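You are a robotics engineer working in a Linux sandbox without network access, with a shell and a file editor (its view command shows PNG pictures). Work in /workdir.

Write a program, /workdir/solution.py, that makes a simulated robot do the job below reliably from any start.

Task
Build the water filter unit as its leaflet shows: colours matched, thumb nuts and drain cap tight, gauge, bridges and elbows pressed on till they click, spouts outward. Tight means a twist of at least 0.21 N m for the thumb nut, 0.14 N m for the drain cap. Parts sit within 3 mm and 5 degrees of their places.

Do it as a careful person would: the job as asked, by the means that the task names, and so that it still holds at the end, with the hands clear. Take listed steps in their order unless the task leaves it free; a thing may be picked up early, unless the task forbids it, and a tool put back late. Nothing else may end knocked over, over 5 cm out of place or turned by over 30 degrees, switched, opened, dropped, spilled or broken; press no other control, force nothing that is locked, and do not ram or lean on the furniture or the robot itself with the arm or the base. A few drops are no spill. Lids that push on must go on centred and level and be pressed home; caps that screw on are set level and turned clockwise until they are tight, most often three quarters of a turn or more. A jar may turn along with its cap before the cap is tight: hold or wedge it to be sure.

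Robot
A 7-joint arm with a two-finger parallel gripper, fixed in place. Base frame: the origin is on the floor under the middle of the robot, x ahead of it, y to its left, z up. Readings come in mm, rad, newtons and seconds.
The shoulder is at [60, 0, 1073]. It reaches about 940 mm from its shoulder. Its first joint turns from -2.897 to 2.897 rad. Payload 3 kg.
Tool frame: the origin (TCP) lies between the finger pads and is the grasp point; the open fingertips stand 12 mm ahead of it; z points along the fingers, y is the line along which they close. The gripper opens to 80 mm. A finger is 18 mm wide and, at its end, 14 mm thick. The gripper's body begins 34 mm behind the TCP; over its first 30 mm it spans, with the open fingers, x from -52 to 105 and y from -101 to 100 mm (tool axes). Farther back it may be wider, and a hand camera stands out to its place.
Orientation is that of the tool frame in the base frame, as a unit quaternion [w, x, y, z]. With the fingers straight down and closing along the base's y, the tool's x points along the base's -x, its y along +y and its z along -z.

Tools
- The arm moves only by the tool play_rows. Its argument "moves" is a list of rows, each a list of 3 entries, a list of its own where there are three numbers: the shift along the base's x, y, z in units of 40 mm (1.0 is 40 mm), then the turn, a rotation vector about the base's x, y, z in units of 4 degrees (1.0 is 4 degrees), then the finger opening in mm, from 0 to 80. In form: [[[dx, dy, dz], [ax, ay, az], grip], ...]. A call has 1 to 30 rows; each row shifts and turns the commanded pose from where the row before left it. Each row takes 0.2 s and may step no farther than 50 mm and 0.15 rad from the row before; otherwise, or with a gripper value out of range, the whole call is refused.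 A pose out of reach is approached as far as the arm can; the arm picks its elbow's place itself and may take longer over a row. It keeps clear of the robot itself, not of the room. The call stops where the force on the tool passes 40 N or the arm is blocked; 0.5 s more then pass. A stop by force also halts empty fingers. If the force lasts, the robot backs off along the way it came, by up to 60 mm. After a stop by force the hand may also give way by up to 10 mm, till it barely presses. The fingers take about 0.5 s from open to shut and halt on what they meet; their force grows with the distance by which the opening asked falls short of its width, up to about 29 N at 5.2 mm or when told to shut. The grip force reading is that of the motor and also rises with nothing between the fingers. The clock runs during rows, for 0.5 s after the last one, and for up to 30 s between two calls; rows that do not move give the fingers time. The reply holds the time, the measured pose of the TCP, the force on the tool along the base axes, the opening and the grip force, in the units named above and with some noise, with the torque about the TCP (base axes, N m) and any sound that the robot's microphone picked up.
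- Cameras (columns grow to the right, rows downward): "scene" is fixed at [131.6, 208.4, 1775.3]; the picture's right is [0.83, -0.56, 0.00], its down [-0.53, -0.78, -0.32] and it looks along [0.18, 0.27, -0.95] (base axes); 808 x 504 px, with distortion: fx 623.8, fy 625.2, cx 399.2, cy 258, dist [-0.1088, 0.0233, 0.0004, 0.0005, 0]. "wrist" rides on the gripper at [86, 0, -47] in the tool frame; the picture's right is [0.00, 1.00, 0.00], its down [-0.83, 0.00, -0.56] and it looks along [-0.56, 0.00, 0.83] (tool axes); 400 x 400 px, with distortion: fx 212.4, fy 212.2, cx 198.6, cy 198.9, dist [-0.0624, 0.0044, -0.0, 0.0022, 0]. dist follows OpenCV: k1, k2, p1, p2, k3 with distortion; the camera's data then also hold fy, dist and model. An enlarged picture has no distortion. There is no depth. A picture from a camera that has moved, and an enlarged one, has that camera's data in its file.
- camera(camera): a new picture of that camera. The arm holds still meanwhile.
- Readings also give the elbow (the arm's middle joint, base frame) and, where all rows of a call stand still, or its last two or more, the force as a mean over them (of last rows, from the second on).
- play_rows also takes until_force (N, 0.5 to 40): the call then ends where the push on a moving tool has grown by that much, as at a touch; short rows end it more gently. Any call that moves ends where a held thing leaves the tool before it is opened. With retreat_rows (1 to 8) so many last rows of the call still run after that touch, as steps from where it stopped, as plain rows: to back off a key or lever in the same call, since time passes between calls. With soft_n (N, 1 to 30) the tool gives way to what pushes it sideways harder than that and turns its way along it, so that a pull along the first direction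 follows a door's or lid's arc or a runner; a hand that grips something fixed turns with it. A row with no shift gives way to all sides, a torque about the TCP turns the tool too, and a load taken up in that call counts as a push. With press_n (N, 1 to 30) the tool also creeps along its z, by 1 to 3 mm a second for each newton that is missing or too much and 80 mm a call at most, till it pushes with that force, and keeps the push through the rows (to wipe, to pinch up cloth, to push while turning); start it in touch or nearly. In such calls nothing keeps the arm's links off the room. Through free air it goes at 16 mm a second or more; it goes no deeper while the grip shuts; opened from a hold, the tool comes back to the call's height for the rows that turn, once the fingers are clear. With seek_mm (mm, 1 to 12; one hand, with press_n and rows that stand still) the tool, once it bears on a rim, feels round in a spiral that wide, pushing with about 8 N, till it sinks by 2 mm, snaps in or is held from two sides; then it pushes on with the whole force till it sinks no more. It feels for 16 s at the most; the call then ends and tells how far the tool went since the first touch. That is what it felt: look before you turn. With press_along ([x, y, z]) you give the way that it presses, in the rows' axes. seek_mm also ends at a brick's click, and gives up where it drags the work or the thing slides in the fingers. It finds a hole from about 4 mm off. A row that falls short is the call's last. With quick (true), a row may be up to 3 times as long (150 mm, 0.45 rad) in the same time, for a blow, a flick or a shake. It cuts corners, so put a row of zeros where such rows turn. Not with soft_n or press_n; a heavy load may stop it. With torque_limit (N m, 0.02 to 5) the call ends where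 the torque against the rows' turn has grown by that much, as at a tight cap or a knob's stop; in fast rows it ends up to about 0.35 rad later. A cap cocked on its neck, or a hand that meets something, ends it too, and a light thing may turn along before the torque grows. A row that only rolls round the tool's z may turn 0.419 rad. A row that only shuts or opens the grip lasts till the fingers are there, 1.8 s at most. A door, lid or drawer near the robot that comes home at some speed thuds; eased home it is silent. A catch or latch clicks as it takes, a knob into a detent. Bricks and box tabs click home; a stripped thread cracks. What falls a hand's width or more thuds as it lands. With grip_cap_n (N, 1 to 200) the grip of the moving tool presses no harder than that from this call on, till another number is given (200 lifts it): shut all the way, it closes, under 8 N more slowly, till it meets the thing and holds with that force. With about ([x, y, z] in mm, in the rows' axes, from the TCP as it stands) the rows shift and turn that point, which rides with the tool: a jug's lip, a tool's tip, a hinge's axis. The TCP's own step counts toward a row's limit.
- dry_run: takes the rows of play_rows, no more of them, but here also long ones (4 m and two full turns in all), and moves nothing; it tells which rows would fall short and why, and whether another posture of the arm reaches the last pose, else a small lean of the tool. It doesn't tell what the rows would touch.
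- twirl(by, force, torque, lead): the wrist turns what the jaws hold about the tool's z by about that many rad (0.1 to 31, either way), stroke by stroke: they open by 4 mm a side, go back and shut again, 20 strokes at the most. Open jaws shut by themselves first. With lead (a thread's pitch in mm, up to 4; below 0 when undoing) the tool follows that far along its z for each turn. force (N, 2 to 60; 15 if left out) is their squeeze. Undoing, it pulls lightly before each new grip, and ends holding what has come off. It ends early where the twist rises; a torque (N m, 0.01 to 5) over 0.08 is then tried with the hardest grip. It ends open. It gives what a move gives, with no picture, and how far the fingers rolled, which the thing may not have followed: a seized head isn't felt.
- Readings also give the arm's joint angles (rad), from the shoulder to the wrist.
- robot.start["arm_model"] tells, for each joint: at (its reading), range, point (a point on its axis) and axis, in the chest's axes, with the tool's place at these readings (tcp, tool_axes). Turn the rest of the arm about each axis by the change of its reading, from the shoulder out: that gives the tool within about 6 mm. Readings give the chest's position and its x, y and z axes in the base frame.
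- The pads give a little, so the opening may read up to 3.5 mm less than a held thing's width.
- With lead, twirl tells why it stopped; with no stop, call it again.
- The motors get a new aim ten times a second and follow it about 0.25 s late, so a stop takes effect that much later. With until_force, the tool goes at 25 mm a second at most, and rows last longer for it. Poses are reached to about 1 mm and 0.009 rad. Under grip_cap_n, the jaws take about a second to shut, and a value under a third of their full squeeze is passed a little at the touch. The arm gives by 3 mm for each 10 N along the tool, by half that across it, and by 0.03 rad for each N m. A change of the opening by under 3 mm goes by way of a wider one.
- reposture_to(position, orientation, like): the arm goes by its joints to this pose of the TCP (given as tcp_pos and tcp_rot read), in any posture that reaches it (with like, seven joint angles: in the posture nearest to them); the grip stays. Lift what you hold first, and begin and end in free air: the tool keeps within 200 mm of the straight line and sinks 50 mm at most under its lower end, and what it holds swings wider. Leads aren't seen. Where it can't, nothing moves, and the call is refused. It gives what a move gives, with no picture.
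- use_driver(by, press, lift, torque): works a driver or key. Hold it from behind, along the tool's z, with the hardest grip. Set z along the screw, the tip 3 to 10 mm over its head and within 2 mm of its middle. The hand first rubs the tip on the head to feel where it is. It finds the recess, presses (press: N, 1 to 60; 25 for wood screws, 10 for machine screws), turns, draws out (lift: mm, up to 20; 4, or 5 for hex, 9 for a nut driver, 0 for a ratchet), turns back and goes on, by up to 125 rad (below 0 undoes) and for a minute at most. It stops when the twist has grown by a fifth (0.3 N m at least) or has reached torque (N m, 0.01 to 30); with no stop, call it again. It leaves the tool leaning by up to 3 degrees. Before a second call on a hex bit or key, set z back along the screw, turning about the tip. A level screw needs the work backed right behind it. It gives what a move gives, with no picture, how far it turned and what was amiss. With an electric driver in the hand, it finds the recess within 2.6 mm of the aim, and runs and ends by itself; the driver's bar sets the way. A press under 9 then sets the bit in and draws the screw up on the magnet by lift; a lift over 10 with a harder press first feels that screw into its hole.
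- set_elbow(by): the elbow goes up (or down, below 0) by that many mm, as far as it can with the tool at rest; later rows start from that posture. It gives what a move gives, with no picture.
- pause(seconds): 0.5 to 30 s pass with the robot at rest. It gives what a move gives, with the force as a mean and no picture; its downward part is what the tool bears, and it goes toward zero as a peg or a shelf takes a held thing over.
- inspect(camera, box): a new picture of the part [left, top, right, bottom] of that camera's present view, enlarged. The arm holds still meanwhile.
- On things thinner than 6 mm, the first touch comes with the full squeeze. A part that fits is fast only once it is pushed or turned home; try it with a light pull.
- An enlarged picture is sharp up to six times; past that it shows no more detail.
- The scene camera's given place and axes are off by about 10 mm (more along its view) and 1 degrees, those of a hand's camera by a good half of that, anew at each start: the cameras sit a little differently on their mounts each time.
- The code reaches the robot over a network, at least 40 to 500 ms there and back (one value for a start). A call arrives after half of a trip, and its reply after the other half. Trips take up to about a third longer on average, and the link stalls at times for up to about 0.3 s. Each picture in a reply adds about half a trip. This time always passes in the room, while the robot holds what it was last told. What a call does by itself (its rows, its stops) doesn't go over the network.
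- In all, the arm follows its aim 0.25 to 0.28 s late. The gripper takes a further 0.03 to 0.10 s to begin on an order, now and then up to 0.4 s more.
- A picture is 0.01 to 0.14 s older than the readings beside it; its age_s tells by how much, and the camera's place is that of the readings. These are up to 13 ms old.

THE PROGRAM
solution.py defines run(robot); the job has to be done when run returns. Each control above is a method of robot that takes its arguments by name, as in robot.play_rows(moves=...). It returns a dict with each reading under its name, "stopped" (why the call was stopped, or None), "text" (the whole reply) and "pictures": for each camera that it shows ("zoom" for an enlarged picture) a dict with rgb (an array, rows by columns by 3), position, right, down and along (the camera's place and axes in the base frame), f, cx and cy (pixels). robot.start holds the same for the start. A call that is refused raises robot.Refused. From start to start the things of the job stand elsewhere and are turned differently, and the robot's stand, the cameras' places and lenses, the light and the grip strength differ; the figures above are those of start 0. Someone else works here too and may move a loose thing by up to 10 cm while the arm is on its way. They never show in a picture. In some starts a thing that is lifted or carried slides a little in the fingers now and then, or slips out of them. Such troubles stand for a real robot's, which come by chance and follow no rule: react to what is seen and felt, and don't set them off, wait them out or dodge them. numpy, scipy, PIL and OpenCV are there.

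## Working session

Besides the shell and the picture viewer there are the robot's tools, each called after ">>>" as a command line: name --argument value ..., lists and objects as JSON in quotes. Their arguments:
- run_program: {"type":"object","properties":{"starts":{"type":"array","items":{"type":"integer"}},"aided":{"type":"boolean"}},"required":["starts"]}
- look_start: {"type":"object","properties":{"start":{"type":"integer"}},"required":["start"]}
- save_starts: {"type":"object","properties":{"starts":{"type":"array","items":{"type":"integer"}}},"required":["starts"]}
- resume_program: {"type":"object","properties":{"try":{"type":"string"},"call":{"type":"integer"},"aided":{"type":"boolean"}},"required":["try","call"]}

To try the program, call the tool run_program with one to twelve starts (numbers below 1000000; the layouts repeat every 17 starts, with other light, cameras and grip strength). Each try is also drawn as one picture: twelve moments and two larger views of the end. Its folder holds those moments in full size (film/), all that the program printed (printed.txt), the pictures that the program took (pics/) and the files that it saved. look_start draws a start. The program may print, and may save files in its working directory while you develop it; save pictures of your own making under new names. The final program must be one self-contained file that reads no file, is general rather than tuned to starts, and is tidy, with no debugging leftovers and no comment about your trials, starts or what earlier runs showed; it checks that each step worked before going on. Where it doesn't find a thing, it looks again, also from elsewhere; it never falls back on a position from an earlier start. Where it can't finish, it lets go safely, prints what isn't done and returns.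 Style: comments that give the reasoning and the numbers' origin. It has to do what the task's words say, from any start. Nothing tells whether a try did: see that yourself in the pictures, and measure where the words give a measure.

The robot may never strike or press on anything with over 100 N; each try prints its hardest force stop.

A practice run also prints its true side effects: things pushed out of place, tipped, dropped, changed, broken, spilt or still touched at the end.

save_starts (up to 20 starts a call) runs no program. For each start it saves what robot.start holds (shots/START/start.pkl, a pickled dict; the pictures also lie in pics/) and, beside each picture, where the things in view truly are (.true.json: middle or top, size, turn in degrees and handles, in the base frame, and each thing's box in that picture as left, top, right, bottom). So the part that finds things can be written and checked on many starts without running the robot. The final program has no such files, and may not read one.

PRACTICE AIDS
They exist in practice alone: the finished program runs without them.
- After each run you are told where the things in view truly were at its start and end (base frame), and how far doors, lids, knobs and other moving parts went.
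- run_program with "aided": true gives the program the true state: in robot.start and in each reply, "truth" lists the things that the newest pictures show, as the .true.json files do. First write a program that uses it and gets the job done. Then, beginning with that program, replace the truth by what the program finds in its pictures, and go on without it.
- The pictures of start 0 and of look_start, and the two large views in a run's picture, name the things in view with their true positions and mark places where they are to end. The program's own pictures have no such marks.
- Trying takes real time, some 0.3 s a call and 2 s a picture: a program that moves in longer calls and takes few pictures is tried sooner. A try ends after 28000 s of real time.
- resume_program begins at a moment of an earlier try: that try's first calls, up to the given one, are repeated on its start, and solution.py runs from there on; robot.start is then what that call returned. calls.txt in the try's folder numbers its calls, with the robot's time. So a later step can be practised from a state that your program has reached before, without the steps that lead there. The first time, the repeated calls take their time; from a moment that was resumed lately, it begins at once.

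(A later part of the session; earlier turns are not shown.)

```bash
cd /workdir && cat src/40_room.py; echo; cat src/50_sight.py; echo; cat src/51_find.py; echo; cat src/52_relief.py
```

```text
# ---------------------------------------------------------------- room to move
# Whatever stands on the bench counts as solid from the bench up, so a hand that is clear at
# its lowest point was clear all the way down.

# The least gaps, given how well each is placed, and those beyond which more room counts for nothing.
FINGER_GAPS, HAND_GAPS, ARM_GAPS = (1.5, 8.0), (5.0, 22.0), (6.0, 30.0)


def strain(gap, limits):
    """0 where there is all the room wanted, 1 where it is barely enough, inf below that."""
    need, want = limits
    return np.where(gap < need, np.inf, ramp(gap, want, need) ** 2)


@lru_cache(256)
def columns_of(kind, pose):
    """A thing as columns with rounded boxes for their plan: x, y, yaw, half sides, rounding, top."""
    rows = []
    for solid in placed(kind.solids, pose):
        plan = solid.points[:, :2].astype(np.float32)
        (x, y), (a, b), angle = cv2.minAreaRect(plan)
        is_round = cv2.contourArea(cv2.convexHull(plan)) < 0.85 * a * b
        r = min(a, b) / 2 * is_round
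        rows.append((x, y, angle * DEG, a / 2 - r, b / 2 - r, r, solid.points[:, 2].max()))
    return np.array(rows, np.float32)


def gaps(balls, columns, reach=40.0):
    """For each set of balls (sets by balls by 4), the least distance to a column, up to reach."""
    size = balls[..., 3:] + reach
    low, high = (balls[..., :3] - size).min((0, 1)), (balls[..., :3] + size).max((0, 1))
    span = np.hypot(columns[:, 3:4], columns[:, 4:5]) + columns[:, 5:6]
    near = np.all((columns[:, :2] + span > low[:2]) & (columns[:, :2] - span < high[:2]), 1)
    x, y, yaw, a, b, r, top = columns[near & (columns[:, 6] > low[2])].T
    balls = balls.astype(np.float32)
    dx, dy, dz = balls[..., :1] - x, balls[..., 1:2] - y, balls[..., 2:3] - top
    u = np.abs(dx * np.cos(yaw) + dy * np.sin(yaw)) - a
    v = np.abs(dy * np.cos(yaw) - dx * np.sin(yaw)) - b
    side = np.hypot(np.maximum(u, 0), np.maximum(v, 0)) + np.minimum(np.maximum(u, v), 0) - r
    gap = np.hypot(np.maximum(side, 0), np.maximum(dz, 0)) + np.minimum(np.maximum(side, dz), 0)
    return np.min(gap - balls[..., 3:], axis=(1, 2), initial=reach)


class Relief:
    """The distance to the furniture, from a map of its heights in a frame on the bench."""

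    EDGES, LEVELS = np.arange(-660, 661, 12.0), np.arange(0, 420, 4.0)

    def __init__(self, frame, tops):
        self.frame, self.tops = frame, tops
        self.spacing = np.array([12.0, 12.0, 4.0])
        self.field = ndimage.distance_transform_edt(tops[..., None] <= self.LEVELS, self.spacing).astype(np.float32)

    def gaps(self, balls):
        first = np.array([self.EDGES[:2].mean(), self.EDGES[:2].mean(), 0])
        where = (self.frame.inv()(balls[..., :3]) - first) / self.spacing
        distance = ndimage.map_coordinates(self.field, np.moveaxis(where, -1, 0), order=1, mode="nearest")
        return np.min(distance - balls[..., 3], axis=1)

# ---------------------------------------------------------------- seeing

class Eyes:
    """Takes pictures and corrects what the robot says of the hand camera's place."""

    def __init__(self, robot, arm):
        self.robot, self.arm = robot, arm
        self.lens = View(robot.start["pictures"]["wrist"])
        self.mount = arm.pose.inv() @ self.lens.given
        self.offset, self.fix = np.zeros(3), np.zeros(6)
        self.gain = np.ones(3, np.float32)

    def develop(self, picture):
        view = View({**picture, "position": picture["position"] - self.offset}, self.fix)
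        view.tool = self.arm.pose
        view.hiders = placed(finger_solids(self.arm.width), view.tool, hide=True)
        view.balance(self.gain)
        return view

    def wide(self):
        self.arm.rest()
        return self.develop(self.robot.camera(camera="wrist")["pictures"]["wrist"])

    def zoom(self, points, margin):
        """An enlarged picture of these points and margin mm about them; 68 px is the sharpest."""
        self.arm.rest()
        camera = (self.arm.pose @ self.mount).nudged(self.fix)
        points = np.atleast_2d(points)
        uv = self.lens.project(points, camera)
        depth = max(((points - camera.p) @ camera.R[:, 2]).min(), 30)
        size = self.lens.size.min()
        half = np.clip(np.ptp(uv, axis=0).max() / 2 + margin * self.lens.f[0] / depth, 34, size / 2)
        middle = np.clip((uv.min(0) + uv.max(0)) / 2, half, size - half)
        box = [int(a) for a in (*(middle - half), *(middle + half))]
        return self.develop(self.robot.inspect(camera="wrist", box=box)["pictures"]["zoom"])

    def scene(self):
        view = View(self.robot.camera(camera="scene")["pictures"]["scene"])
        view.balance()
        return view

    def pose_for(self, point, axes, z):
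        """The tool's pose with these axes and at the level z whose camera looks straight at the point."""
        along = axes @ self.mount.R[:, 2]
        place = point - axes @ self.mount.p
        return Pose(place + along * (z - place[2]) / along[2], axes)

    def calibrate(self, views, base):
        """Fits the camera's mount and the base's pose to many views of the two labels."""
        # The camera's given place and the TCP's reading differ by a steady mm or so.
        slopes = np.vstack([np.hstack([v.tool.R, np.eye(3)]) for v in views] + [0.1 * np.eye(6)[3:]])
        apart = np.concatenate([v.given.p - v.tool.p for v in views] + [np.zeros(3)])
        self.mount.p, self.offset = np.split(np.linalg.lstsq(slopes, apart, rcond=None)[0], 2)
        seen = []
        for view in views:
            view.given = view.given.shifted(-self.offset)
            for spot, label in zip(LABEL_SPOTS, LABELS):
                places, areas = blobs(view, label.colour, base(spot)[2])
                miss = np.linalg.norm(places - base(spot), axis=1) + 1e3 * (abs(areas - 520) > 200)
                if miss.min(initial=1e3) < 30:
                    seen.append((view, spot, view.project(places[miss.argmin()])))
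        if len(seen) < 6:
            raise Setback("the base's labels were seen too seldom")

        def pose_of(x):
            return base.nudged([*x[:3], 0, 0, x[3]])

        def camera_of(view, x):
            return view.given.nudged(x[4:])

        def misses(x):
            return np.concatenate([x / prior] + [
                (view.project(pose_of(x)(spot), camera_of(view, x)) - uv) / view.px_per_mm(base(spot))
                for view, spot, uv in seen])

        prior = np.array([20, 20, 20, 0.1, 6, 6, 6, 0.012, 0.012, 0.012])
        x = least_squares(misses, np.zeros(10), x_scale=prior, loss="soft_l1").x
        x, share = fit(views, BASE.solids, ("red", "blue"), pose_of, x, prior, (3, 1.5, 1, 1),
                       camera_of=camera_of)
        if share < 0.55:
            raise Setback("the views of the base's labels disagree")
        self.fix = x[4:]
        return pose_of(x)


def blobs(view, colour, z, free=1):
    """The middles and areas of this paint's patches, taken to lie at the level z."""
    mask = (view.paint(colour) > 0.5).astype(np.uint8) & free
    _, _, stats, middles = cv2.connectedComponentsWithStats(mask)
    keep = stats[1:, cv2.CC_STAT_AREA] >= 4
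    places = view.on_level(middles[1:][keep], z)
    scale = np.array([view.px_per_mm(p) for p in places])
    return places, stats[1:, cv2.CC_STAT_AREA][keep] / scale ** 2


def between_marks(red, blue, z):
    """The frame at the level z midway between a red mark and a blue one, with x toward the blue."""
    return Pose.flat(*(red + blue)[:2] / 2, z, heading(blue - red))


def labelled(red, blue, level):
    """The base's pose, given where its labels are."""
    return between_marks(red, blue, level) @ Pose(-LABEL_SPOTS.mean(0) * [1, 1, 0])


def find_base(views, level):
    """A red and a blue label the right way apart on a dark plate; None if there is no such pair."""
    reds, blues = ([p for view in views for p, area in zip(*blobs(view, label.colour, level + PLATE_TOP))
                    if 120 < area < 900] for label in LABELS)
    plate = grid(np.linspace(-110, 110, 12), [-45, -30, -15, 0], PLATE_TOP)
    best, most = None, 0.45
    for red, blue in itertools.product(reds, blues):
        misfit = abs(np.linalg.norm(blue - red) / np.ptp(LABEL_SPOTS[:, 0]) - 1)
        if misfit > 0.08:
            continue
        pose, dark = labelled(red, blue, level), np.zeros(len(plate), bool)
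        for view in views:
            uv = view.project(pose(plate))
            rgb = view.sample(uv[None])[0]
            dark |= view.inside(uv) & (rgb.max(1) < 0.8 * view.grey) & (np.ptp(rgb, axis=1) < 0.3 * rgb.max(1))
        if dark.mean() - 3 * misfit > most:
            best, most = pose, dark.mean() - 3 * misfit
    return best

# ---------------------------------------------------------------- finding the parts

SURE = 0.62  # real parts score about 0.7 to 1, look-alikes in the leaflet or in shadows less


def contrast(view, thing, free):
    """How much more of the thing's paints there is within their outlines than around (up to 1).

    Only the free pixels count; None if too little of the thing is in sight.
    """
    paints, solids = [paint for paint in thing.kind.paints if paint in PAINTS], thing.solids
    uv = view.project(np.vstack([s.points for s in solids if s.colour in paints]))
    if view.inside(uv).mean() < 0.6:
        return None
    model = np.zeros(free.shape, np.uint8)
    # The cameras look down, so higher pieces cover lower ones.
    for solid in sorted(solids, key=lambda s: s.points[:, 2].max()):
        view.fill(model, solid, 1 + (*paints, solid.colour).index(solid.colour))
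    rim = 2 * int(5 * view.px_per_mm(thing.pose.p)) + 1
    shares = []
    for i, paint in enumerate(paints):
        want = (model == i + 1).astype(np.uint8)
        within = cv2.erode(want, cv2.getStructuringElement(cv2.MORPH_CROSS, (3, 3)))
        around = (cv2.dilate(want, np.ones((rim, rim))) - want) & free & (model == 0)
        if np.count_nonzero(within & free) > max(0.6 * np.count_nonzero(within), 8):
            shares.append(cv2.mean(view.paint(paint), within & free)[0] - cv2.mean(view.paint(paint), around)[0])
    return np.mean(shares) if shares else None


class Search:
    """Looks for things on a level in a set of pictures, past the things that are already known."""

    def __init__(self, views, known, level):
        # What lies under the level can't hide a thing, but its paint could be taken for one.
        self.hiders = [solid for thing in known for solid in thing.hiders
                       if solid.points[:, 2].max() > level + 3 or solid.colour in (*HUES, "black")]
        self.free, self.level = {view: 1 - view.cover(self.hiders + view.hiders) for view in views}, level

    def ratings(self, thing, views=None):
        rated = [(contrast(view, thing, self.free[view]), view) for view in views or self.free]
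        return sorted((pair for pair in rated if pair[0] is not None), key=lambda pair: -pair[0])

    def score(self, thing, views=None):
        """Unknown things hide it in some views, so the better ones count. None if it is out of sight."""
        shares = [share for share, _ in self.ratings(thing, views)]
        return np.percentile(shares, 60) if shares else None

    def climbed(self, thing):
        """The thing slid on its level for as long as its score rises."""
        views = [view for _, view in self.ratings(thing)]
        views = views[::len(views) // 6 + 1]
        for step in (8, 8, 8, 4, 4):
            near = [Thing(thing.kind, thing.pose.shifted(by)) for by in step * grid([0, -1, 1], [0, -1, 1], 0)]
            thing = max(near, key=lambda thing: sum(share for share, _ in self.ratings(thing, views)))
        return thing

    def best(self, things):
        """The one of several poses at a place that looks most like the pictures."""
        views = [view for _, view in self.ratings(things[0])[:4]]
        return max(things, key=lambda thing: sum(share for share, _ in self.ratings(thing, views)))

    def spun(self, thing):
        """A standing elbow looks much the same at any yaw, so all are tried."""
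        yaws = np.arange(0, thing.kind.period * thing.stands or 0.1, 15 * DEG)
        return self.best([Thing(thing.kind, thing.pose @ Pose.flat(0, 0, 0, yaw)) for yaw in yaws])

    def refined(self, thing, reaches, tilt=0.0):
        """The thing moved until it fits, and the share of outline that does.

        It slides and turns on its level; given a spread of tilt, it is free in all ways.
        """
        def pose_of(x):
            return Pose.about(thing.middle, x[3:]).shifted(x[:3]) @ thing.pose

        views = [view for _, view in self.ratings(thing)[:6]] or list(self.free)
        spin = 0.5 * bool(thing.kind.period or not thing.stands)
        x, share = fit(views, thing.kind.solids, thing.kind.paints, pose_of, np.zeros(6),
                       np.array([30, 30, 50 * tilt, tilt, tilt, spin]), reaches, self.hiders)
        return Thing(thing.kind, pose_of(x)), share

    def patches(self, colour, z):
        """The middles of this paint's patches on whose place most views agree, the surest first."""
        places = [blobs(view, colour, z, free) for view, free in self.free.items()]
        places = np.vstack([middles[(areas > 60) & (areas < 9000)] for middles, areas in places])
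        around = places[:, None] + grid([-6, 0, 6], [-6, 0, 6], 0)
        votes, seen = np.zeros((2, len(places)))
        for view, free in self.free.items():
            uv = view.project(around)
            u, v = np.clip(uv.round().astype(int), 0, view.size - 1).transpose(2, 0, 1)
            counts = view.inside(uv) * free[v, u]
            votes += np.sum(counts * view.paint(colour)[v, u], 1)
            seen += counts.sum(1)
        agreement, kept = votes / (seen + 3), []
        for i in np.argsort(-agreement):
            if agreement[i] > 0.25 and all(np.linalg.norm(places[i] - other) > 16 for other in kept):
                kept.append(np.median(places[np.linalg.norm(places - places[i], axis=1) < 20], axis=0))
        return kept

    def crossing(self, colour, near):
        """The point where the lines of sight to this paint's nearest patch meet, in a list, if there are two."""
        across, eyes = [], []
        for view, free in self.free.items():
            places, areas = blobs(view, colour, near[2], free)
            miss = np.linalg.norm(places - near, axis=1) + 1e3 * (areas < 60)
            if miss.min(initial=1e3) < 60:
                ray = unit(places[miss.argmin()] - view.pose.p)
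                across.append(np.eye(3) - np.outer(ray, ray))
                eyes.append(across[-1] @ view.pose.p)
        return [np.linalg.lstsq(np.vstack(across), np.concatenate(eyes), rcond=None)[0]] if eyes[1:] else []

    def guesses(self, kind, rest):
        """Groups of things in that pose of rest; each group stands for one place where one may be."""
        if kind is HEAD:
            reds, blues = (self.patches(colour, self.level + 22) for colour in ("red", "blue"))
            return [[Thing(kind, between_marks(red, blue, self.level))]
                    for red, blue in itertools.product(reds, blues) if abs(np.linalg.norm(blue - red) - 230) < 15]
        paint, middle = kind.mark(rest)
        return [kind.turned(rest, place) for place in self.patches(paint, self.level + middle[2])]

    def find(self, kind, rests, allowed):
        """The things of this kind at allowed places, with their scores, the best first."""
        rough = [self.best(things) for rest in rests for things in self.guesses(kind, rest)
                 if allowed(things[0].middle)]
        kept = []
        for thing in sorted(rough, key=lambda thing: -(self.score(thing) or 0))[:kind.count + 2]:
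            thing, _ = self.refined(self.climbed(thing), (7, 5, 3))
            if kind in ELBOWS.values():
                thing, _ = self.refined(self.spun(thing), (4, 3))
            if all(np.linalg.norm(thing.middle - other.middle) > 20 for _, other in kept):
                kept.append((self.score(thing) or 0, thing))
        return sorted(kept, key=lambda pair: -pair[0])

# ---------------------------------------------------------------- the furniture's shape

def straightened(view):
    """The picture's fine detail without distortion, where it is valid, and its camera matrix."""
    K = np.array([[view.f[0], 0, view.c[0]], [0, view.f[1], view.c[1]], [0, 0, 1]])
    # Ratios to the neighbourhood don't depend on the exposure.
    detail = np.log(cv2.GaussianBlur(view.rgb.astype(np.float32), (0, 0), 0.6) + 20)
    detail -= cv2.GaussianBlur(detail, (0, 0), 3)
    valid = cv2.undistort(1 - view.cover(view.hiders), K, view.dist)
    return cv2.undistort(detail, K, view.dist), cv2.erode(valid, np.ones((13, 13))), K


def stereo_points(views, level, free):
    """Points on textured surfaces, for the first picture's free pixels, from others taken some cm off.

    Each height is tried in turn: at the right one, all pictures agree around a pixel.
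    """
    def power(image):
        return cv2.blur(cv2.transform(image * image, np.ones((1, 3))), (7, 7))

    (first, valid, K), eye = straightened(views[0]), views[0].pose
    free = cv2.erode(cv2.undistort(free, K, views[0].dist), np.ones((7, 7)))
    to_rays, contrast = eye.R @ np.linalg.inv(K), power(first) + 1e-4
    # Even steps in parallax, of about half a pixel, from below the bench to near the camera.
    drops = 1 / np.linspace(1 / (eye.p[2] - level + 60), 1 / 130, 130)
    cost = np.zeros((len(drops), *valid.shape), np.float32)
    for view in views[1:]:
        other, other_valid, K = straightened(view)
        for i, drop in enumerate(drops):
            plane = np.eye(3) - np.outer(eye.p - view.pose.p, UP) / drop
            moved, seen = (cv2.warpPerspective(image, K @ view.pose.R.T @ plane @ to_rays, valid.shape[::-1],
                                               flags=cv2.INTER_LINEAR | cv2.WARP_INVERSE_MAP)
                           for image in (other, other_valid))
            cost[i] += np.where(seen, power(first - moved) / contrast, 1) / (len(views) - 1)
    # Only edges themselves count, as the window smears them over their surroundings.
    rows, columns = np.nonzero(valid & free & (np.linalg.norm(first, axis=2) > 0.08))
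    cost = cost[:, rows, columns]
    best = cost.argmin(0)
    rival = np.where(np.abs(np.arange(len(drops))[:, None] - best) > 5, cost, 9).min(0)
    sure = (cost.min(0) < np.minimum(0.28, 0.5 * rival)) & (best > 0)
    rays = np.column_stack([columns, rows, np.ones(len(rows))])[sure] @ to_rays.T
    return eye.p - rays * (drops[best[sure]] / rays[:, 2])[:, None]


def leaflet_plane(points):
    """The frame of the steep plane that most points lie on (x level, y up it), and its range in x."""
    chance, best, plane = np.random.default_rng(0), np.zeros(0, int), None
    for a, b, c in points[chance.integers(len(points), size=(300, 3))]:
        normal = unit(np.cross(b - a, c - a) + 1e-9)
        near = np.flatnonzero(np.abs((points - a) @ normal) < 4)
        if 0.2 < abs(normal[2]) < 0.8 and len(near) > len(best):
            best = near
    if len(best) < 2000:
        return Pose(), (0, 0)
    middle = points[best].mean(0)
    normal = np.linalg.eigh(np.cov(points[best].T))[1][:, 0]
    normal *= np.sign(normal[2])
    level = unit(np.cross(UP, normal))
    plane = Pose(middle, np.column_stack([level, np.cross(normal, level), normal]))
    # Other things that the plane happens to cut give few points.
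    counts, edges = np.histogram(plane.inv()(points[best])[:, 0], np.arange(-400, 400, 4))
    dense = np.flatnonzero(counts > len(best) / 1000)
    return plane, (edges[dense[0]] - 4, edges[dense[-1] + 1] + 4)


def furniture_relief(points, base, known):
    """The relief of what the points show beside the known things' columns."""
    edges, levels, points = Relief.EDGES, Relief.LEVELS, base.inv()(points)
    cells = (edges[1:] + edges[:-1]) / 2
    middles, shape = grid(cells, cells, 0), (len(cells), len(cells))
    # Parts lie close under the leaflet, so it gets a plane of its own, up to its top at 270.
    plane, (left, right) = leaflet_plane(points[(points[:, 2] > 30) & (np.abs(points[:, 0]) < 330)])
    x, _, over = plane.inv()(middles).T
    leaflet = -over / plane.R[2, 2]
    leaflet = np.where((x > left) & (x < right) & (leaflet < 330), leaflet.clip(0, 270), 0).reshape(shape)
    x, _, over = plane.inv()(points).T
    counts = np.histogramdd(points[(x < left) | (x > right) | (over > 20)], (edges, edges, levels))[0]
    # Stereo smears a thing by about 10 mm, and the bench itself by as much in height.
    beside = gaps(np.append(base(middles), 0 * middles[:, :1], 1)[:, None], known).reshape(shape) > 14
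    counts *= beside[..., None] * (levels[1:] > 12)
    # False matches come in small clumps, or hang in the air; real surfaces give hundreds of points.
    dense = ndimage.uniform_filter(counts, (3, 3, 7), mode="constant") * 63 > 40
    clumps = ndimage.label(ndimage.maximum_filter(dense, (3, 3, 7)))[0]
    solid = (counts > 1) & dense & np.isin(clumps, clumps[..., levels[1:] < 120])
    tops = (solid * levels[1:]).max(2).astype(np.float32)
    tops *= (tops > 60) | (ndimage.uniform_filter(np.sign(tops), 5) > 0.25)
    # Plain patches between the edges give no points, so gaps of a few cm are filled.
    tops = cv2.morphologyEx(tops, cv2.MORPH_CLOSE, np.ones((5, 5))) * beside
    # The tips of tall things are often missed.
    return Relief(base, np.maximum(tops + 0.15 * np.maximum(tops - 50, 0), leaflet))
```

```bash
cd /workdir && cat src/60_plan.py; echo; cat src/62_grips.py
```

```text
# ---------------------------------------------------------------- planning

OVERHEAD = 175.0  # at this height the fingertips pass over any loose part, wherever it has got to
NO_LOAD = np.zeros((0, 4))


class Bench:
    """What is known to stand where."""

    def __init__(self, shoulder):
        # A first guess at the bench's height; the views of the base's labels measure it.
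        self.base = Thing(BASE, Pose((0, 0, 740.0)))
        self.loose, self.fitted = [], []
        self.area = None  # a polygon that surely lies on the bench
        # Till the bench is surveyed, all of it counts as being as high as a standing leaflet.
        self.furniture = Relief(self.base.pose, np.full((2, 2), 270))
        self.trunk = np.float32([[*shoulder[:2], 0, 0, 0, 110, shoulder[2] + 60]])

    @property
    def level(self):
        return self.base.pose.p[2]

    def things(self, without=()):
        return [thing for thing in [self.base] + self.fitted + self.loose if thing not in without]

    def columns(self, without=(), extra=()):
        return np.vstack([self.trunk] + [columns_of(thing.kind, thing.pose)
                                         for thing in self.things(without) + list(extra)])

    def hiders(self, without=()):
        return [solid for thing in self.things(without) for solid in thing.hiders]

    def move_base(self, pose):
        shift = pose @ self.base.pose.inv()
        for thing in [self.base] + self.fitted:
            thing.pose = shift @ thing.pose


class Pilot:
    """Chooses postures and paths that keep the robot clear of what is on the bench."""

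    def __init__(self, arm, bench):
        self.arm, self.bench, self.chain = arm, bench, arm.chain
        self.spurned = []  # poses of the tool at which something has gone wrong

    def bearing(self, point):
        return heading(point - self.chain.shoulder)

    def balls(self, q, opening, load=NO_LOAD):
        """Balls that cover the arm and what it carries, in each posture."""
        *_, tcp, R = self.chain.forward(q)
        return np.concatenate([in_frames(np.vstack([finger_balls(opening), HAND_BALLS, load]), tcp, R),
                               self.chain.forearm(q)], 1)

    def room(self, balls, columns, reach):
        return np.minimum(gaps(balls, columns, reach), self.bench.furniture.gaps(balls))

    def hand_strain(self, p, R, opening, columns):
        fingers, hand = in_frames(finger_balls(opening), p, R), in_frames(HAND_BALLS, p, R)
        # What the fingertips stay above, such as a part's seat, doesn't cramp them.
        tips = (fingers[..., 2] - fingers[..., 3]).min()
        height = (hand[..., 2] - hand[..., 3]).min(1) - self.bench.level
        return (strain(self.room(fingers, columns[columns[:, 6] > tips], FINGER_GAPS[1]), FINGER_GAPS)
                + strain(np.minimum(self.room(hand, columns, HAND_GAPS[1]), height), HAND_GAPS))

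    def arm_strain(self, q, columns):
        # A wrist near its stops or a nearly straight elbow leaves little freedom to correct.
        return (strain(self.room(self.chain.forearm(q), columns, ARM_GAPS[1]), ARM_GAPS) + 0.3 * np.abs(q[:, 2])
                + 0.1 * ((q - self.chain.middle)[:, 6] / 2.5) ** 4 + 0.3 * ramp(q[:, 3], 1.0, 0.5))

    def rate(self, tools, opening, columns):
        """The best posture for each tool pose, and how awkward it is; inf where there is none."""
        p, R = stacked(tools)
        q, (hand, arm) = np.zeros((len(p), 7)), np.full((2, len(p)), np.inf)
        near = self.chain.within_reach(p, R)
        if near.any():
            hand[near] = self.hand_strain(p[near], R[near], opening, columns)
        # The next try comes from another side: 20 mm or 25 degrees count as different.
        for pose in self.spurned:
            hand += 0.5 * ((np.linalg.norm(p - pose.p, axis=1) < 20) & (np.sum(R * pose.R, (1, 2)) > 2.81))
        # The elbow swings aside only where that may get the forearm past something.
        for swivel in (0, -0.4, 0.4, -0.8, 0.8, -1.2, 1.2):
            todo = np.flatnonzero(hand + 0.3 * abs(swivel) + 0.3 < (hand + arm).min() if swivel else hand < np.inf)
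            if len(todo):
                postures, reached = self.chain.solve(p[todo], R[todo], self.chain.seeds(p[todo], R[todo], swivel))
                cost = np.where(reached, self.arm_strain(postures, columns), np.inf)
                better = cost < arm[todo]
                q[todo[better]], arm[todo[better]] = postures[better], cost[better]
        return q, hand + arm

    def widest_roll(self, tool, q, opening, limit):
        """The longest arc that the last joint alone can turn there: the turn to its start, and its length."""
        turns = np.arange(self.chain.low[6] + 0.3, self.chain.high[6] - 0.3, 3 * DEG) - q[6]
        tools = [tool @ Pose.flat(0, 0, 0, by) for by in turns]
        arcs, count = ndimage.label(self.hand_strain(*stacked(tools), opening, self.bench.columns()) <= limit)
        if not count:
            raise Setback("no room to turn the hand")
        arc = turns[arcs == 1 + np.bincount(arcs)[1:].argmax()]
        return arc[0], arc[-1] - arc[0]

    def ascent(self, pose, q, height):
        """Postures straight over the pose as near that height as the arm gets, and drawn in at that height."""
        ups = [pose.raised(by) for by in np.linspace(max(height - pose.p[2], 0), 0, 8)]
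        inward = unit((self.chain.shoulder - pose.p) * [1, 1, 0])
        postures, reached = self.chain.solve(*stacked(ups[:1]), q)
        if reached[0]:
            return [postures[0], postures[0]]
        postures, reached = self.chain.solve(*stacked(ups + [ups[0].shifted(by * inward) for by in range(20, 180, 20)]), q)
        return [np.vstack([postures[part][reached[part]], q])[0] for part in (slice(8), slice(8, 16))]

    def route(self, goal, q, load):
        """The lowest way to the goal, by the joints between a straight rise and a straight descent."""
        start, columns = self.arm.pose, self.bench.columns()
        heights = np.arange(min(start.p[2], goal.p[2]), self.bench.level + 520, 20)
        for margin, height in itertools.product((18, 6), heights):
            corners = self.ascent(start, self.arm.q, height) + self.ascent(goal, q, height)[::-1]
            # Rows of about 40 mm, each checked at three places.
            legs = [np.linspace(a, b, 3 * int(np.ceil(max(np.abs(b - a) / [.05, .07, .1, .07, .1, .1, .12]))) + 1)
                    for a, b in zip(corners, corners[1:])]
            balls = [self.balls(leg, self.arm.width, load) for leg in legs]
            lowest = (balls[1][..., 2] - balls[1][..., 3]).min() - self.bench.level
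            if lowest > OVERHEAD - 20 and self.room(np.vstack(balls), columns, 20).min() > margin:
                *_, tcp, R = self.chain.forward(np.vstack([corners[0]] + [leg[3::3] for leg in legs]))
                way = list(map(Pose, tcp, R))
                # The model is some mm off, so the ends are put right over the true poses.
                way[0], way[-1] = (end.raised(max(top.p[2] - end.p[2], 0)) for end, top in ((start, way[0]), (goal, way[-1])))
                return way, corners[-1]
        raise Setback("no clear way there")

    def travel(self, goal, q, load=NO_LOAD):
        """Goes to the goal in the posture q; load holds balls for a thing in the hand."""
        way, posture = self.route(goal, q, load)
        if not (self.arm.follow(way) and self.arm.settle(way[-1], posture, within=4)
                and (way[-1].p[2] < goal.p[2] + 1 or self.arm.follow([goal]))):
            raise Setback("stopped on the way")

    def visit(self, goals):
        """Goes to the first of these poses that has room; False if none has."""
        q, cost = self.rate(goals, self.arm.grip, self.bench.columns())
        for i in np.flatnonzero(cost < 0.5)[:1]:
            self.travel(goals[i], q[i])
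            return True
        return False

# ---------------------------------------------------------------- choosing grips

RELEASE = 9.0  # how much wider than a part the fingers open to let it go, or to take it in a tight place
AWKWARD = 1.3  # from this cost on, a part is better moved to an open place first


@dataclass(eq=False)
class Grip:
    """The tool's pose in a part's frame, the width between the pads and how insecure that is."""
    pose: Pose
    width: float
    cost: float


@dataclass
class Reach:
    """A pose of the tool, the arm's posture there and how awkward that is."""
    tool: Pose = None
    q: np.ndarray = None
    opening: float = 0
    cost: float = 0
    sweep: float = 0  # how far along its y the tool stands off the part, which one finger then sweeps in


@dataclass
class Move:
    """A way to take a thing to its seat or, with no step, to a free place on the bench."""
    thing: Thing
    grip: Grip = None
    pick: Reach = None
    place: Reach = None
    cost: float = np.inf
    step: Step = None

    def __bool__(self):
        return bool(self.cost < np.inf)

    @property
    def goal(self):
        return self.place.tool @ self.grip.pose.inv()


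def cheapest(options):
    return min(options, key=lambda option: option.cost)


def first(moves):
    return next(filter(None, moves), Move(None))


@lru_cache
def spins(period):
    """The turns about its axis after which a part looks the same."""
    return [Pose.flat(0, 0, 0, yaw) for yaw in np.arange(0, 2 * np.pi - 1e-6, period or 5 * DEG)]


def alike(thing, period):
    """The poses that differ from the thing's by a turn about its upright axis."""
    return [thing.pose @ spin for spin in spins(period)] if thing.stands else [thing.pose]


def sole(lean):
    """How high the TCP is when the fingers' lowest corner is a good mm over the ground."""
    return FINGERTIP * np.cos(lean) + 9 * np.sin(abs(lean)) + 1.3


def touch(kind, grip, x=0):
    """The length of the line on which the pads bear; they span 18 mm in x and reach from -8 to 12 in z."""
    line = grip.inv()(grid(x, 0, np.arange(*kind.waist, 0.5)))
    return np.sum((np.abs(line[:, 0]) < 9) & (np.abs(line[:, 2] - 2) < 10)) / 2


@lru_cache
def standing_grips(kind, upright):
    """The ways to hold a standing part, the best first.

    The flat pads keep a part as it stood, so the hand may lean, which lengthens its reach.
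    """
    if kind is BASE:
        # The camera only has room toward the farther post.
        return [Grip(Pose((x, ROW_Y, PLATE_TOP + 15), hand_axes(np.pi * (x < 0))), 53.4, 0) for x in SOCKET_XS[1:3]]
    options = []
    for lean, height, (yaw, x, width), side, short in itertools.product(
            np.array([0] if upright else [0, -10, 10, -20, 20, -30, 30, -40, -50]) * DEG, kind.grips,
            [(0, 0, kind.width), *kind.spans], (0, np.pi) if kind.period > np.pi else (0,),
            (0,) if kind.period or upright else (0, 6)):
        pose = Pose((x - short * np.sign(lean), 0, max(height, sole(lean))), hand_axes(yaw + side, lean))
        # An elbow's spout should be on the camera's side, where its yaw shows.
        hidden = kind in ELBOWS.values() and not yaw + side
        if touch(kind, pose, x) >= 4 and (lean or not short):
            options.append(Grip(pose, width, 0.6 * lean ** 2 + 0.15 * (height > kind.grips[0]) + 0.05 * short
                                + 0.4 * bool(yaw or x or hidden) + 0.2 * ramp(touch(kind, pose, x), 6, 4)))
    return sorted(options, key=lambda grip: grip.cost)


LEANS = np.arange(-50, 51, 5) * DEG


@lru_cache(16)
def fallen_grips(kind, pose):
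    """The ways to hold a part as it lies, closing along one of its level axes, the best first."""
    corners, axis, options = pose(kind.corners), pose.R[:, 2], []
    if kind.period:
        lines = pose.R.T
    elif abs(axis[2]) < 0.95:
        lines = [unit(np.cross(axis, UP)), axis]
    else:
        lines = [turn(yaw * UP)[0] for yaw in np.arange(0, 180, 30) * DEG]
    for line, side, lean, lower, short in itertools.product(
            [line for line in lines if abs(line[2]) < 0.5], (-np.pi / 2, np.pi / 2), LEANS[LEANS < 0.55],
            (0,) if kind.period else (0, 6), (0, 5)):
        R, p = hand_axes(heading(line) + side, lean), pose([0, 0, kind.grips[0] - lower])
        across = (corners - p) @ R[:, 1]
        p += R[:, 1] * (across.min() + across.max()) / 2 - short * R[:, 2]
        p[2] = max(p[2], corners[:, 2].min() + sole(lean))
        grip = pose.inv() @ Pose(p, R)
        # The palm begins 34 mm behind the TCP.
        if np.ptp(across) < 55 and touch(kind, grip) >= 4 and grip.inv()(kind.corners)[:, 2].min() > -31:
            options.append(Grip(grip, np.ptp(across), 0.2 * lean ** 2 + 0.02 * short + 0.3 * ramp(touch(kind, grip), 12, 4)))
    return sorted(options, key=lambda grip: grip.cost)


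def turnings(thing):
    """The ways to take a fallen part and turn it by leaning the hand: the cost, the grip and the part then.

    The lean can change by 75 degrees or so over the bench; a part falls the rest of the way by itself.
    """
    kind, options = thing.kind, []
    foot = kind.corners[kind.corners[:, 2] < 1, 1].max()
    totter = 0.7 * np.arctan(2 * foot / kind.corners[:, 2].max())
    for grip, lean in itertools.product(fallen_grips(kind, thing.pose), LEANS):
        turned = Thing(kind, Pose(UP * sole(lean), hand_axes(0, lean)) @ grip.pose.inv())
        tilt, drop = turned.pose.tilt, max(turned.bottom, 0)
        # Short of standing it up, one may lay it on its side from its head, or just lay it handier.
        cost = (0.7 * tilt / totter if tilt < totter else np.inf if abs(tilt - np.pi / 2) > 0.2
                else abs(tilt - np.pi / 2) + (1.5 if thing.pose.tilt > 2 else 3))
        if cost < np.inf and drop < 5:
            turned.pose = turned.pose.shifted(-np.append(turned.middle[:2], turned.bottom - drop))
            options.append((cost + grip.cost + 0.1 * drop, grip, turned))
    return sorted(options, key=lambda option: option[0])


class Planner:
    """Decides which part is moved next, and finds grips with room at both ends of its way."""

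    def __init__(self, pilot):
        self.pilot, self.bench = pilot, pilot.bench
        self.checked, self.picks = set(), {}
        self.reserved = []  # pairs of a thing that is being freed and balls for the room that this needs
        self.home, self.slid_for = None, []  # the base as it stood before it was slid aside, and for what

    def balls(self, reach):
        return self.pilot.balls(reach.q[None], reach.opening)

    def reach(self, poses, grip, opening, columns, span=0, sweep=0):
        """The least awkward way to hold a part so in one of these poses, with span more to either side."""
        hold = grip.pose @ Pose((0, sweep, 0))
        tools = [pose @ hold for pose in poses]
        q, cost = self.pilot.rate(tools, opening, columns)
        cost = np.max([np.roll(cost, by) for by in range(-span, span + 1)], 0)
        i = cost.argmin()
        return Reach(tools[i], q[i], opening, cost[i], sweep)

    def pick(self, thing, grip, columns):
        """Wide open fingers are safest; in tight places they open less, or come down off centre."""
        situation = thing.pose, self.bench.furniture, hash(columns.tobytes()), len(self.pilot.spurned)
        known = self.picks.setdefault(situation, {})
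        if grip not in known:
            poses, best = alike(thing, thing.kind.period), Reach(cost=np.inf)
            ways = [(0, grip.width + 2 * RELEASE, 0), (0.15, grip.width + RELEASE, 0)]
            # Only squat parts slide without tipping.
            sweep = {HEAD: 8, GAUGE: 16, NUT: 20, CAP: 20, RING: 20}.get(thing.kind)
            if sweep and thing.stands:
                ways += [(0.6, grip.width + RELEASE + 2 * sweep, side * sweep) for side in (-1, 1)]
            for cost, opening, sweep in ways:
                if best.cost > cost + 0.05:
                    reach = self.reach(poses, grip, opening, columns, sweep=sweep)
                    best = cheapest([best, replace(reach, cost=reach.cost + cost)])
            known[grip] = best
        return known[grip]

    def move(self, thing, goals, columns, step=None, limit=np.inf):
        """The best way to bring the thing to one of the goals, or with none, just to take it."""
        kind, best, screwed = thing.kind, Move(thing), bool(step and thing.kind.twist)
        for grip in standing_grips(kind, screwed or kind is HEAD) if thing.stands else fallen_grips(kind, thing.pose):
            if grip.cost >= min(best.cost - 0.1, limit):
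                break
            pick = self.pick(thing, grip, columns)
            if grip.cost + pick.cost < min(best.cost - 0.1, limit):
                # Screwing takes strokes of 60 degrees at least.
                place = self.reach(goals, grip, grip.width + RELEASE, columns, 6 * screwed) if goals else Reach()
                best = cheapest([best, Move(thing, grip, pick, place, grip.cost + pick.cost + place.cost, step)])
        return best

    def taking(self, thing, without=(), limit=np.inf):
        return self.move(thing, None, self.bench.columns([thing, *without]), limit=limit)

    def fitting(self, thing, step, base, columns, limit=np.inf):
        return self.move(thing, alike(Thing(step.kind, base.pose @ step.seat), step.kind.period), columns, step, limit)

    def later(self, thing, steps, without=(), limit=np.inf):
        """The cost of fitting the thing once its turn has come and the unit has grown."""
        bench, base = self.bench, self.home or self.bench.base
        if not thing.stands or thing.bottom > bench.level + 4:
            return np.inf
        turn_of = {step.kind: n for n, group in enumerate(steps) for step in group}
        n = turn_of[thing.kind]
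        step = next(step for step in steps[n] if step.kind is thing.kind)
        gone = [other for other in bench.loose if turn_of[other.kind] < n]
        seated = [Thing(s.kind, base.pose @ s.seat) for s in sum(steps[:n + 1], []) if s is not step]
        return self.fitting(thing, step, base, bench.columns([thing, bench.base, *gone, *without], [base, *seated]),
                            limit).cost

    def free_places(self, thing):
        """Places on the bench within easy reach, the roomiest first."""
        bench = self.bench
        places = bench.base.pose(grid(np.arange(-450, 450, 15), np.arange(-300, 300, 15), 0))
        away = np.linalg.norm((places - self.pilot.chain.shoulder)[:, :2], axis=1)
        places = places[(away > 280) & (away < 760)
                        & [cv2.pointPolygonTest(bench.area, tuple(p[:2]), False) > 0 for p in places]]
        balls = np.append(places, np.zeros((len(places), 1)), 1)[:, None]
        columns = bench.columns([thing])
        # The fingers need room from all things, the hand, which is thrice as wide, from tall ones.
        tall = columns[:, 6] > bench.level + (60 if thing.kind.grips[0] < 60 else 170)
        room = np.min([gaps(balls, columns, 90), gaps(balls, columns[tall], 270) / 3 + 10,
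                       bench.furniture.gaps(balls)], 0)
        while room.max() > 32:
            place = places[room.argmax()]
            room[np.linalg.norm(places - place, axis=1) < 45] = 0
            yield place

    def spares_reserved(self, thing, moved):
        return all(gaps(balls, columns_of(moved.kind, moved.pose)) > 25 for other, balls in self.reserved
                   if other is not thing and other in self.bench.things())

    def aside(self, thing, steps):
        """A move to a free place from which the thing will be easy to fit."""
        kind, best, taking = thing.kind, Move(thing), self.taking(thing)
        if kind is HEAD or not taking:
            return best
        if not thing.stands:
            return self.righting(thing)
        columns, period = self.bench.columns([thing]), min(kind.period, np.pi)
        options = (Thing(kind, Pose.flat(*place, yaw)) for place in self.free_places(thing)
                   for yaw in np.arange(0, period or 0.1, 30 * DEG) + self.bench.base.pose.yaw)
        options = (moved for moved in options if self.spares_reserved(thing, moved))
        for moved in itertools.islice(options, 48 if period else 12):
            cost = self.later(moved, steps, [thing], AWKWARD - 0.2)
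            if cost < AWKWARD - 0.2:
                move = self.move(thing, alike(moved, period), columns, limit=best.cost - cost)
                best = cheapest([best, replace(move, cost=move.cost + cost)])
                if best.cost < taking.cost + 0.6:
                    break
        return best

    def righting(self, thing):
        """A move that stands a fallen part on a free place, or lays it there so that the next one can."""
        best, columns = Move(thing), self.bench.columns([thing])
        places = list(itertools.islice(self.free_places(thing), 6))
        for cost, grip, turned in turnings(thing):
            if cost >= best.cost - 0.2:
                break
            pick = self.pick(thing, grip, columns)
            if places and cost + pick.cost < best.cost - 0.2:
                goals = [Pose.flat(*place, yaw) @ turned.pose for place in places for yaw in np.arange(0, 360, 20) * DEG]
                ends = in_frames(grid(0, 0, thing.kind.waist, 40), *stacked(goals))
                # To stand it up, the hand leans toward a part's top, which is easiest on the robot's side.
                goals = [goal for goal, room in zip(goals, self.pilot.room(ends, columns, 1)) if goal.tilt < 1
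                         or room > 0 and np.cos(heading(goal.R[:, 2]) - self.pilot.bearing(goal.p)) < -0.8]
                place = self.reach(goals, grip, grip.width + RELEASE, columns) if goals else Reach(cost=np.inf)
                best = cheapest([best, Move(thing, grip, pick, place, cost + pick.cost + place.cost)])
        return best

    def putting_down(self, thing, grip):
        """Where the part in the hand can be put: on the bench where it came from, or else on a free place."""
        origin = np.append(thing.middle[:2], thing.bottom)
        for place in itertools.chain([origin] * int(origin[2] < self.bench.level + 4), self.free_places(thing)):
            poses = alike(Thing(thing.kind, thing.pose.shifted(place - origin)), min(thing.kind.period, np.pi))
            reach = self.reach(poses, grip, grip.width + RELEASE, self.bench.columns())
            if reach.cost < np.inf:
                return Move(thing, grip, place=reach, cost=reach.cost)
        raise Setback(f"no place to put the {thing.kind.name} down")

    def unblocking(self, thing, steps):
        """A move that clears away a loose part that keeps the hand from the thing."""
        def remoteness(other):
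            return np.linalg.norm(other.pose.p - thing.pose.p) / (1 + other.kind.waist[1] / 60)

        blockers = sorted((other for other in self.bench.loose if other is not thing and other.kind is not HEAD),
                          key=remoteness)[:6]
        freed = self.taking(thing, blockers)
        enough = min(self.taking(thing).cost - 0.5, freed.cost + 0.5)
        if not freed.cost < enough:
            return Move(thing)
        for blocker in blockers[::-1]:
            fewer = [other for other in blockers if other is not blocker]
            move = self.taking(thing, fewer, enough)
            if move.cost < enough:
                blockers, freed = fewer, move
        self.reserved.append((thing, self.balls(freed.pick)))
        return first(self.aside(blocker, steps) for blocker in blockers)

    def sliding(self, thing, steps):
        """A move toward sliding the base so that its post no longer keeps the arm from the thing."""
        bench, options = self.bench, []
        if self.home or self.slid_for.count(thing) > 1:
            return Move(thing)
        base, now = bench.base, self.taking(thing, bench.loose).cost
        for shift in [(0, -25), *grid([-45, 45, -70, 70, -100, 100], 0)]:
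            slid = Thing(BASE, base.pose @ Pose((*shift, 0)))
            freed = self.move(thing, None, bench.columns(bench.things(), [slid]), limit=2.5)
            slide = self.move(base, [slid.pose], bench.columns([base] + bench.loose))
            if freed.cost < now - 0.6 and slide:
                plate = grid(np.linspace(-155, 155, 26), np.linspace(-55, 55, 10), 4, 8)
                track = np.hstack([in_frames(plate, *stacked([slide.goal])), in_frames(plate, *stacked([base.pose])),
                                   self.balls(slide.pick), self.balls(slide.place)])
                in_way = [other for other in bench.loose if gaps(track, columns_of(other.kind, other.pose)) < 5]
                if not any(other is thing or other.kind is HEAD for other in in_way):
                    options.append((freed.cost + 0.3 * len(in_way) + np.linalg.norm(shift) / 200,
                                    slide, in_way, [(base, track), (thing, self.balls(freed.pick))]))
        for _, slide, in_way, needs in sorted(options, key=lambda option: option[0]):
            self.reserved += needs
            if not in_way:
                self.home = Thing(BASE, base.pose)
                self.slid_for.append(thing)
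                return slide
            move = first(remedy(other, steps) for remedy in (self.aside, self.unblocking) for other in in_way)
            if move:
                return move
        return Move(thing)

    def sliding_back(self):
        base = self.bench.base
        if not self.home:
            return Move(base)
        return self.move(base, [Pose(self.home.pose.p, base.pose.R)], self.bench.columns([base]))

    def making_room(self, things, steps):
        """A move that gets one of these things out of a place where it is, or will be, hard to take."""
        costs = {thing: self.later(thing, steps) for thing in things}
        hard = {thing: self.taking(thing).cost for thing in things if costs[thing] > AWKWARD}
        return first(itertools.chain(
            (self.aside(thing, steps) for thing in hard if hard[thing] < min(AWKWARD, costs[thing] - 0.5)),
            (self.unblocking(thing, steps) for thing in hard if hard[thing] >= AWKWARD),
            (self.sliding(thing, steps) for thing in hard if hard[thing] > 1.9),
            (self.aside(thing, steps) for thing in hard if AWKWARD <= hard[thing] < costs[thing] - 0.5)))

    def next_move(self, steps):
        """steps holds what remains of the leaflet, in groups."""
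        bench = self.bench
        if self.home and np.linalg.norm(self.home.pose.p - bench.base.pose.p) < 12:
            self.home = None
        # What the growing unit would shut in is first set down in the open.
        move = self.making_room([thing for thing in bench.loose if thing not in self.checked], steps) or self.sliding_back()
        if move:
            self.checked.clear()
            return move
        self.checked, self.reserved = set(bench.loose), []
        due = {step.kind: step for step in steps[0][::-1]}
        things = [thing for thing in bench.loose if thing.kind in due]
        moves = [self.fitting(thing, due[thing.kind], bench.base, bench.columns([thing]))
                 for thing in things if thing.stands]
        return cheapest(moves + [Move(None)]) or first(self.unblocking(thing, steps) for thing in things)
```

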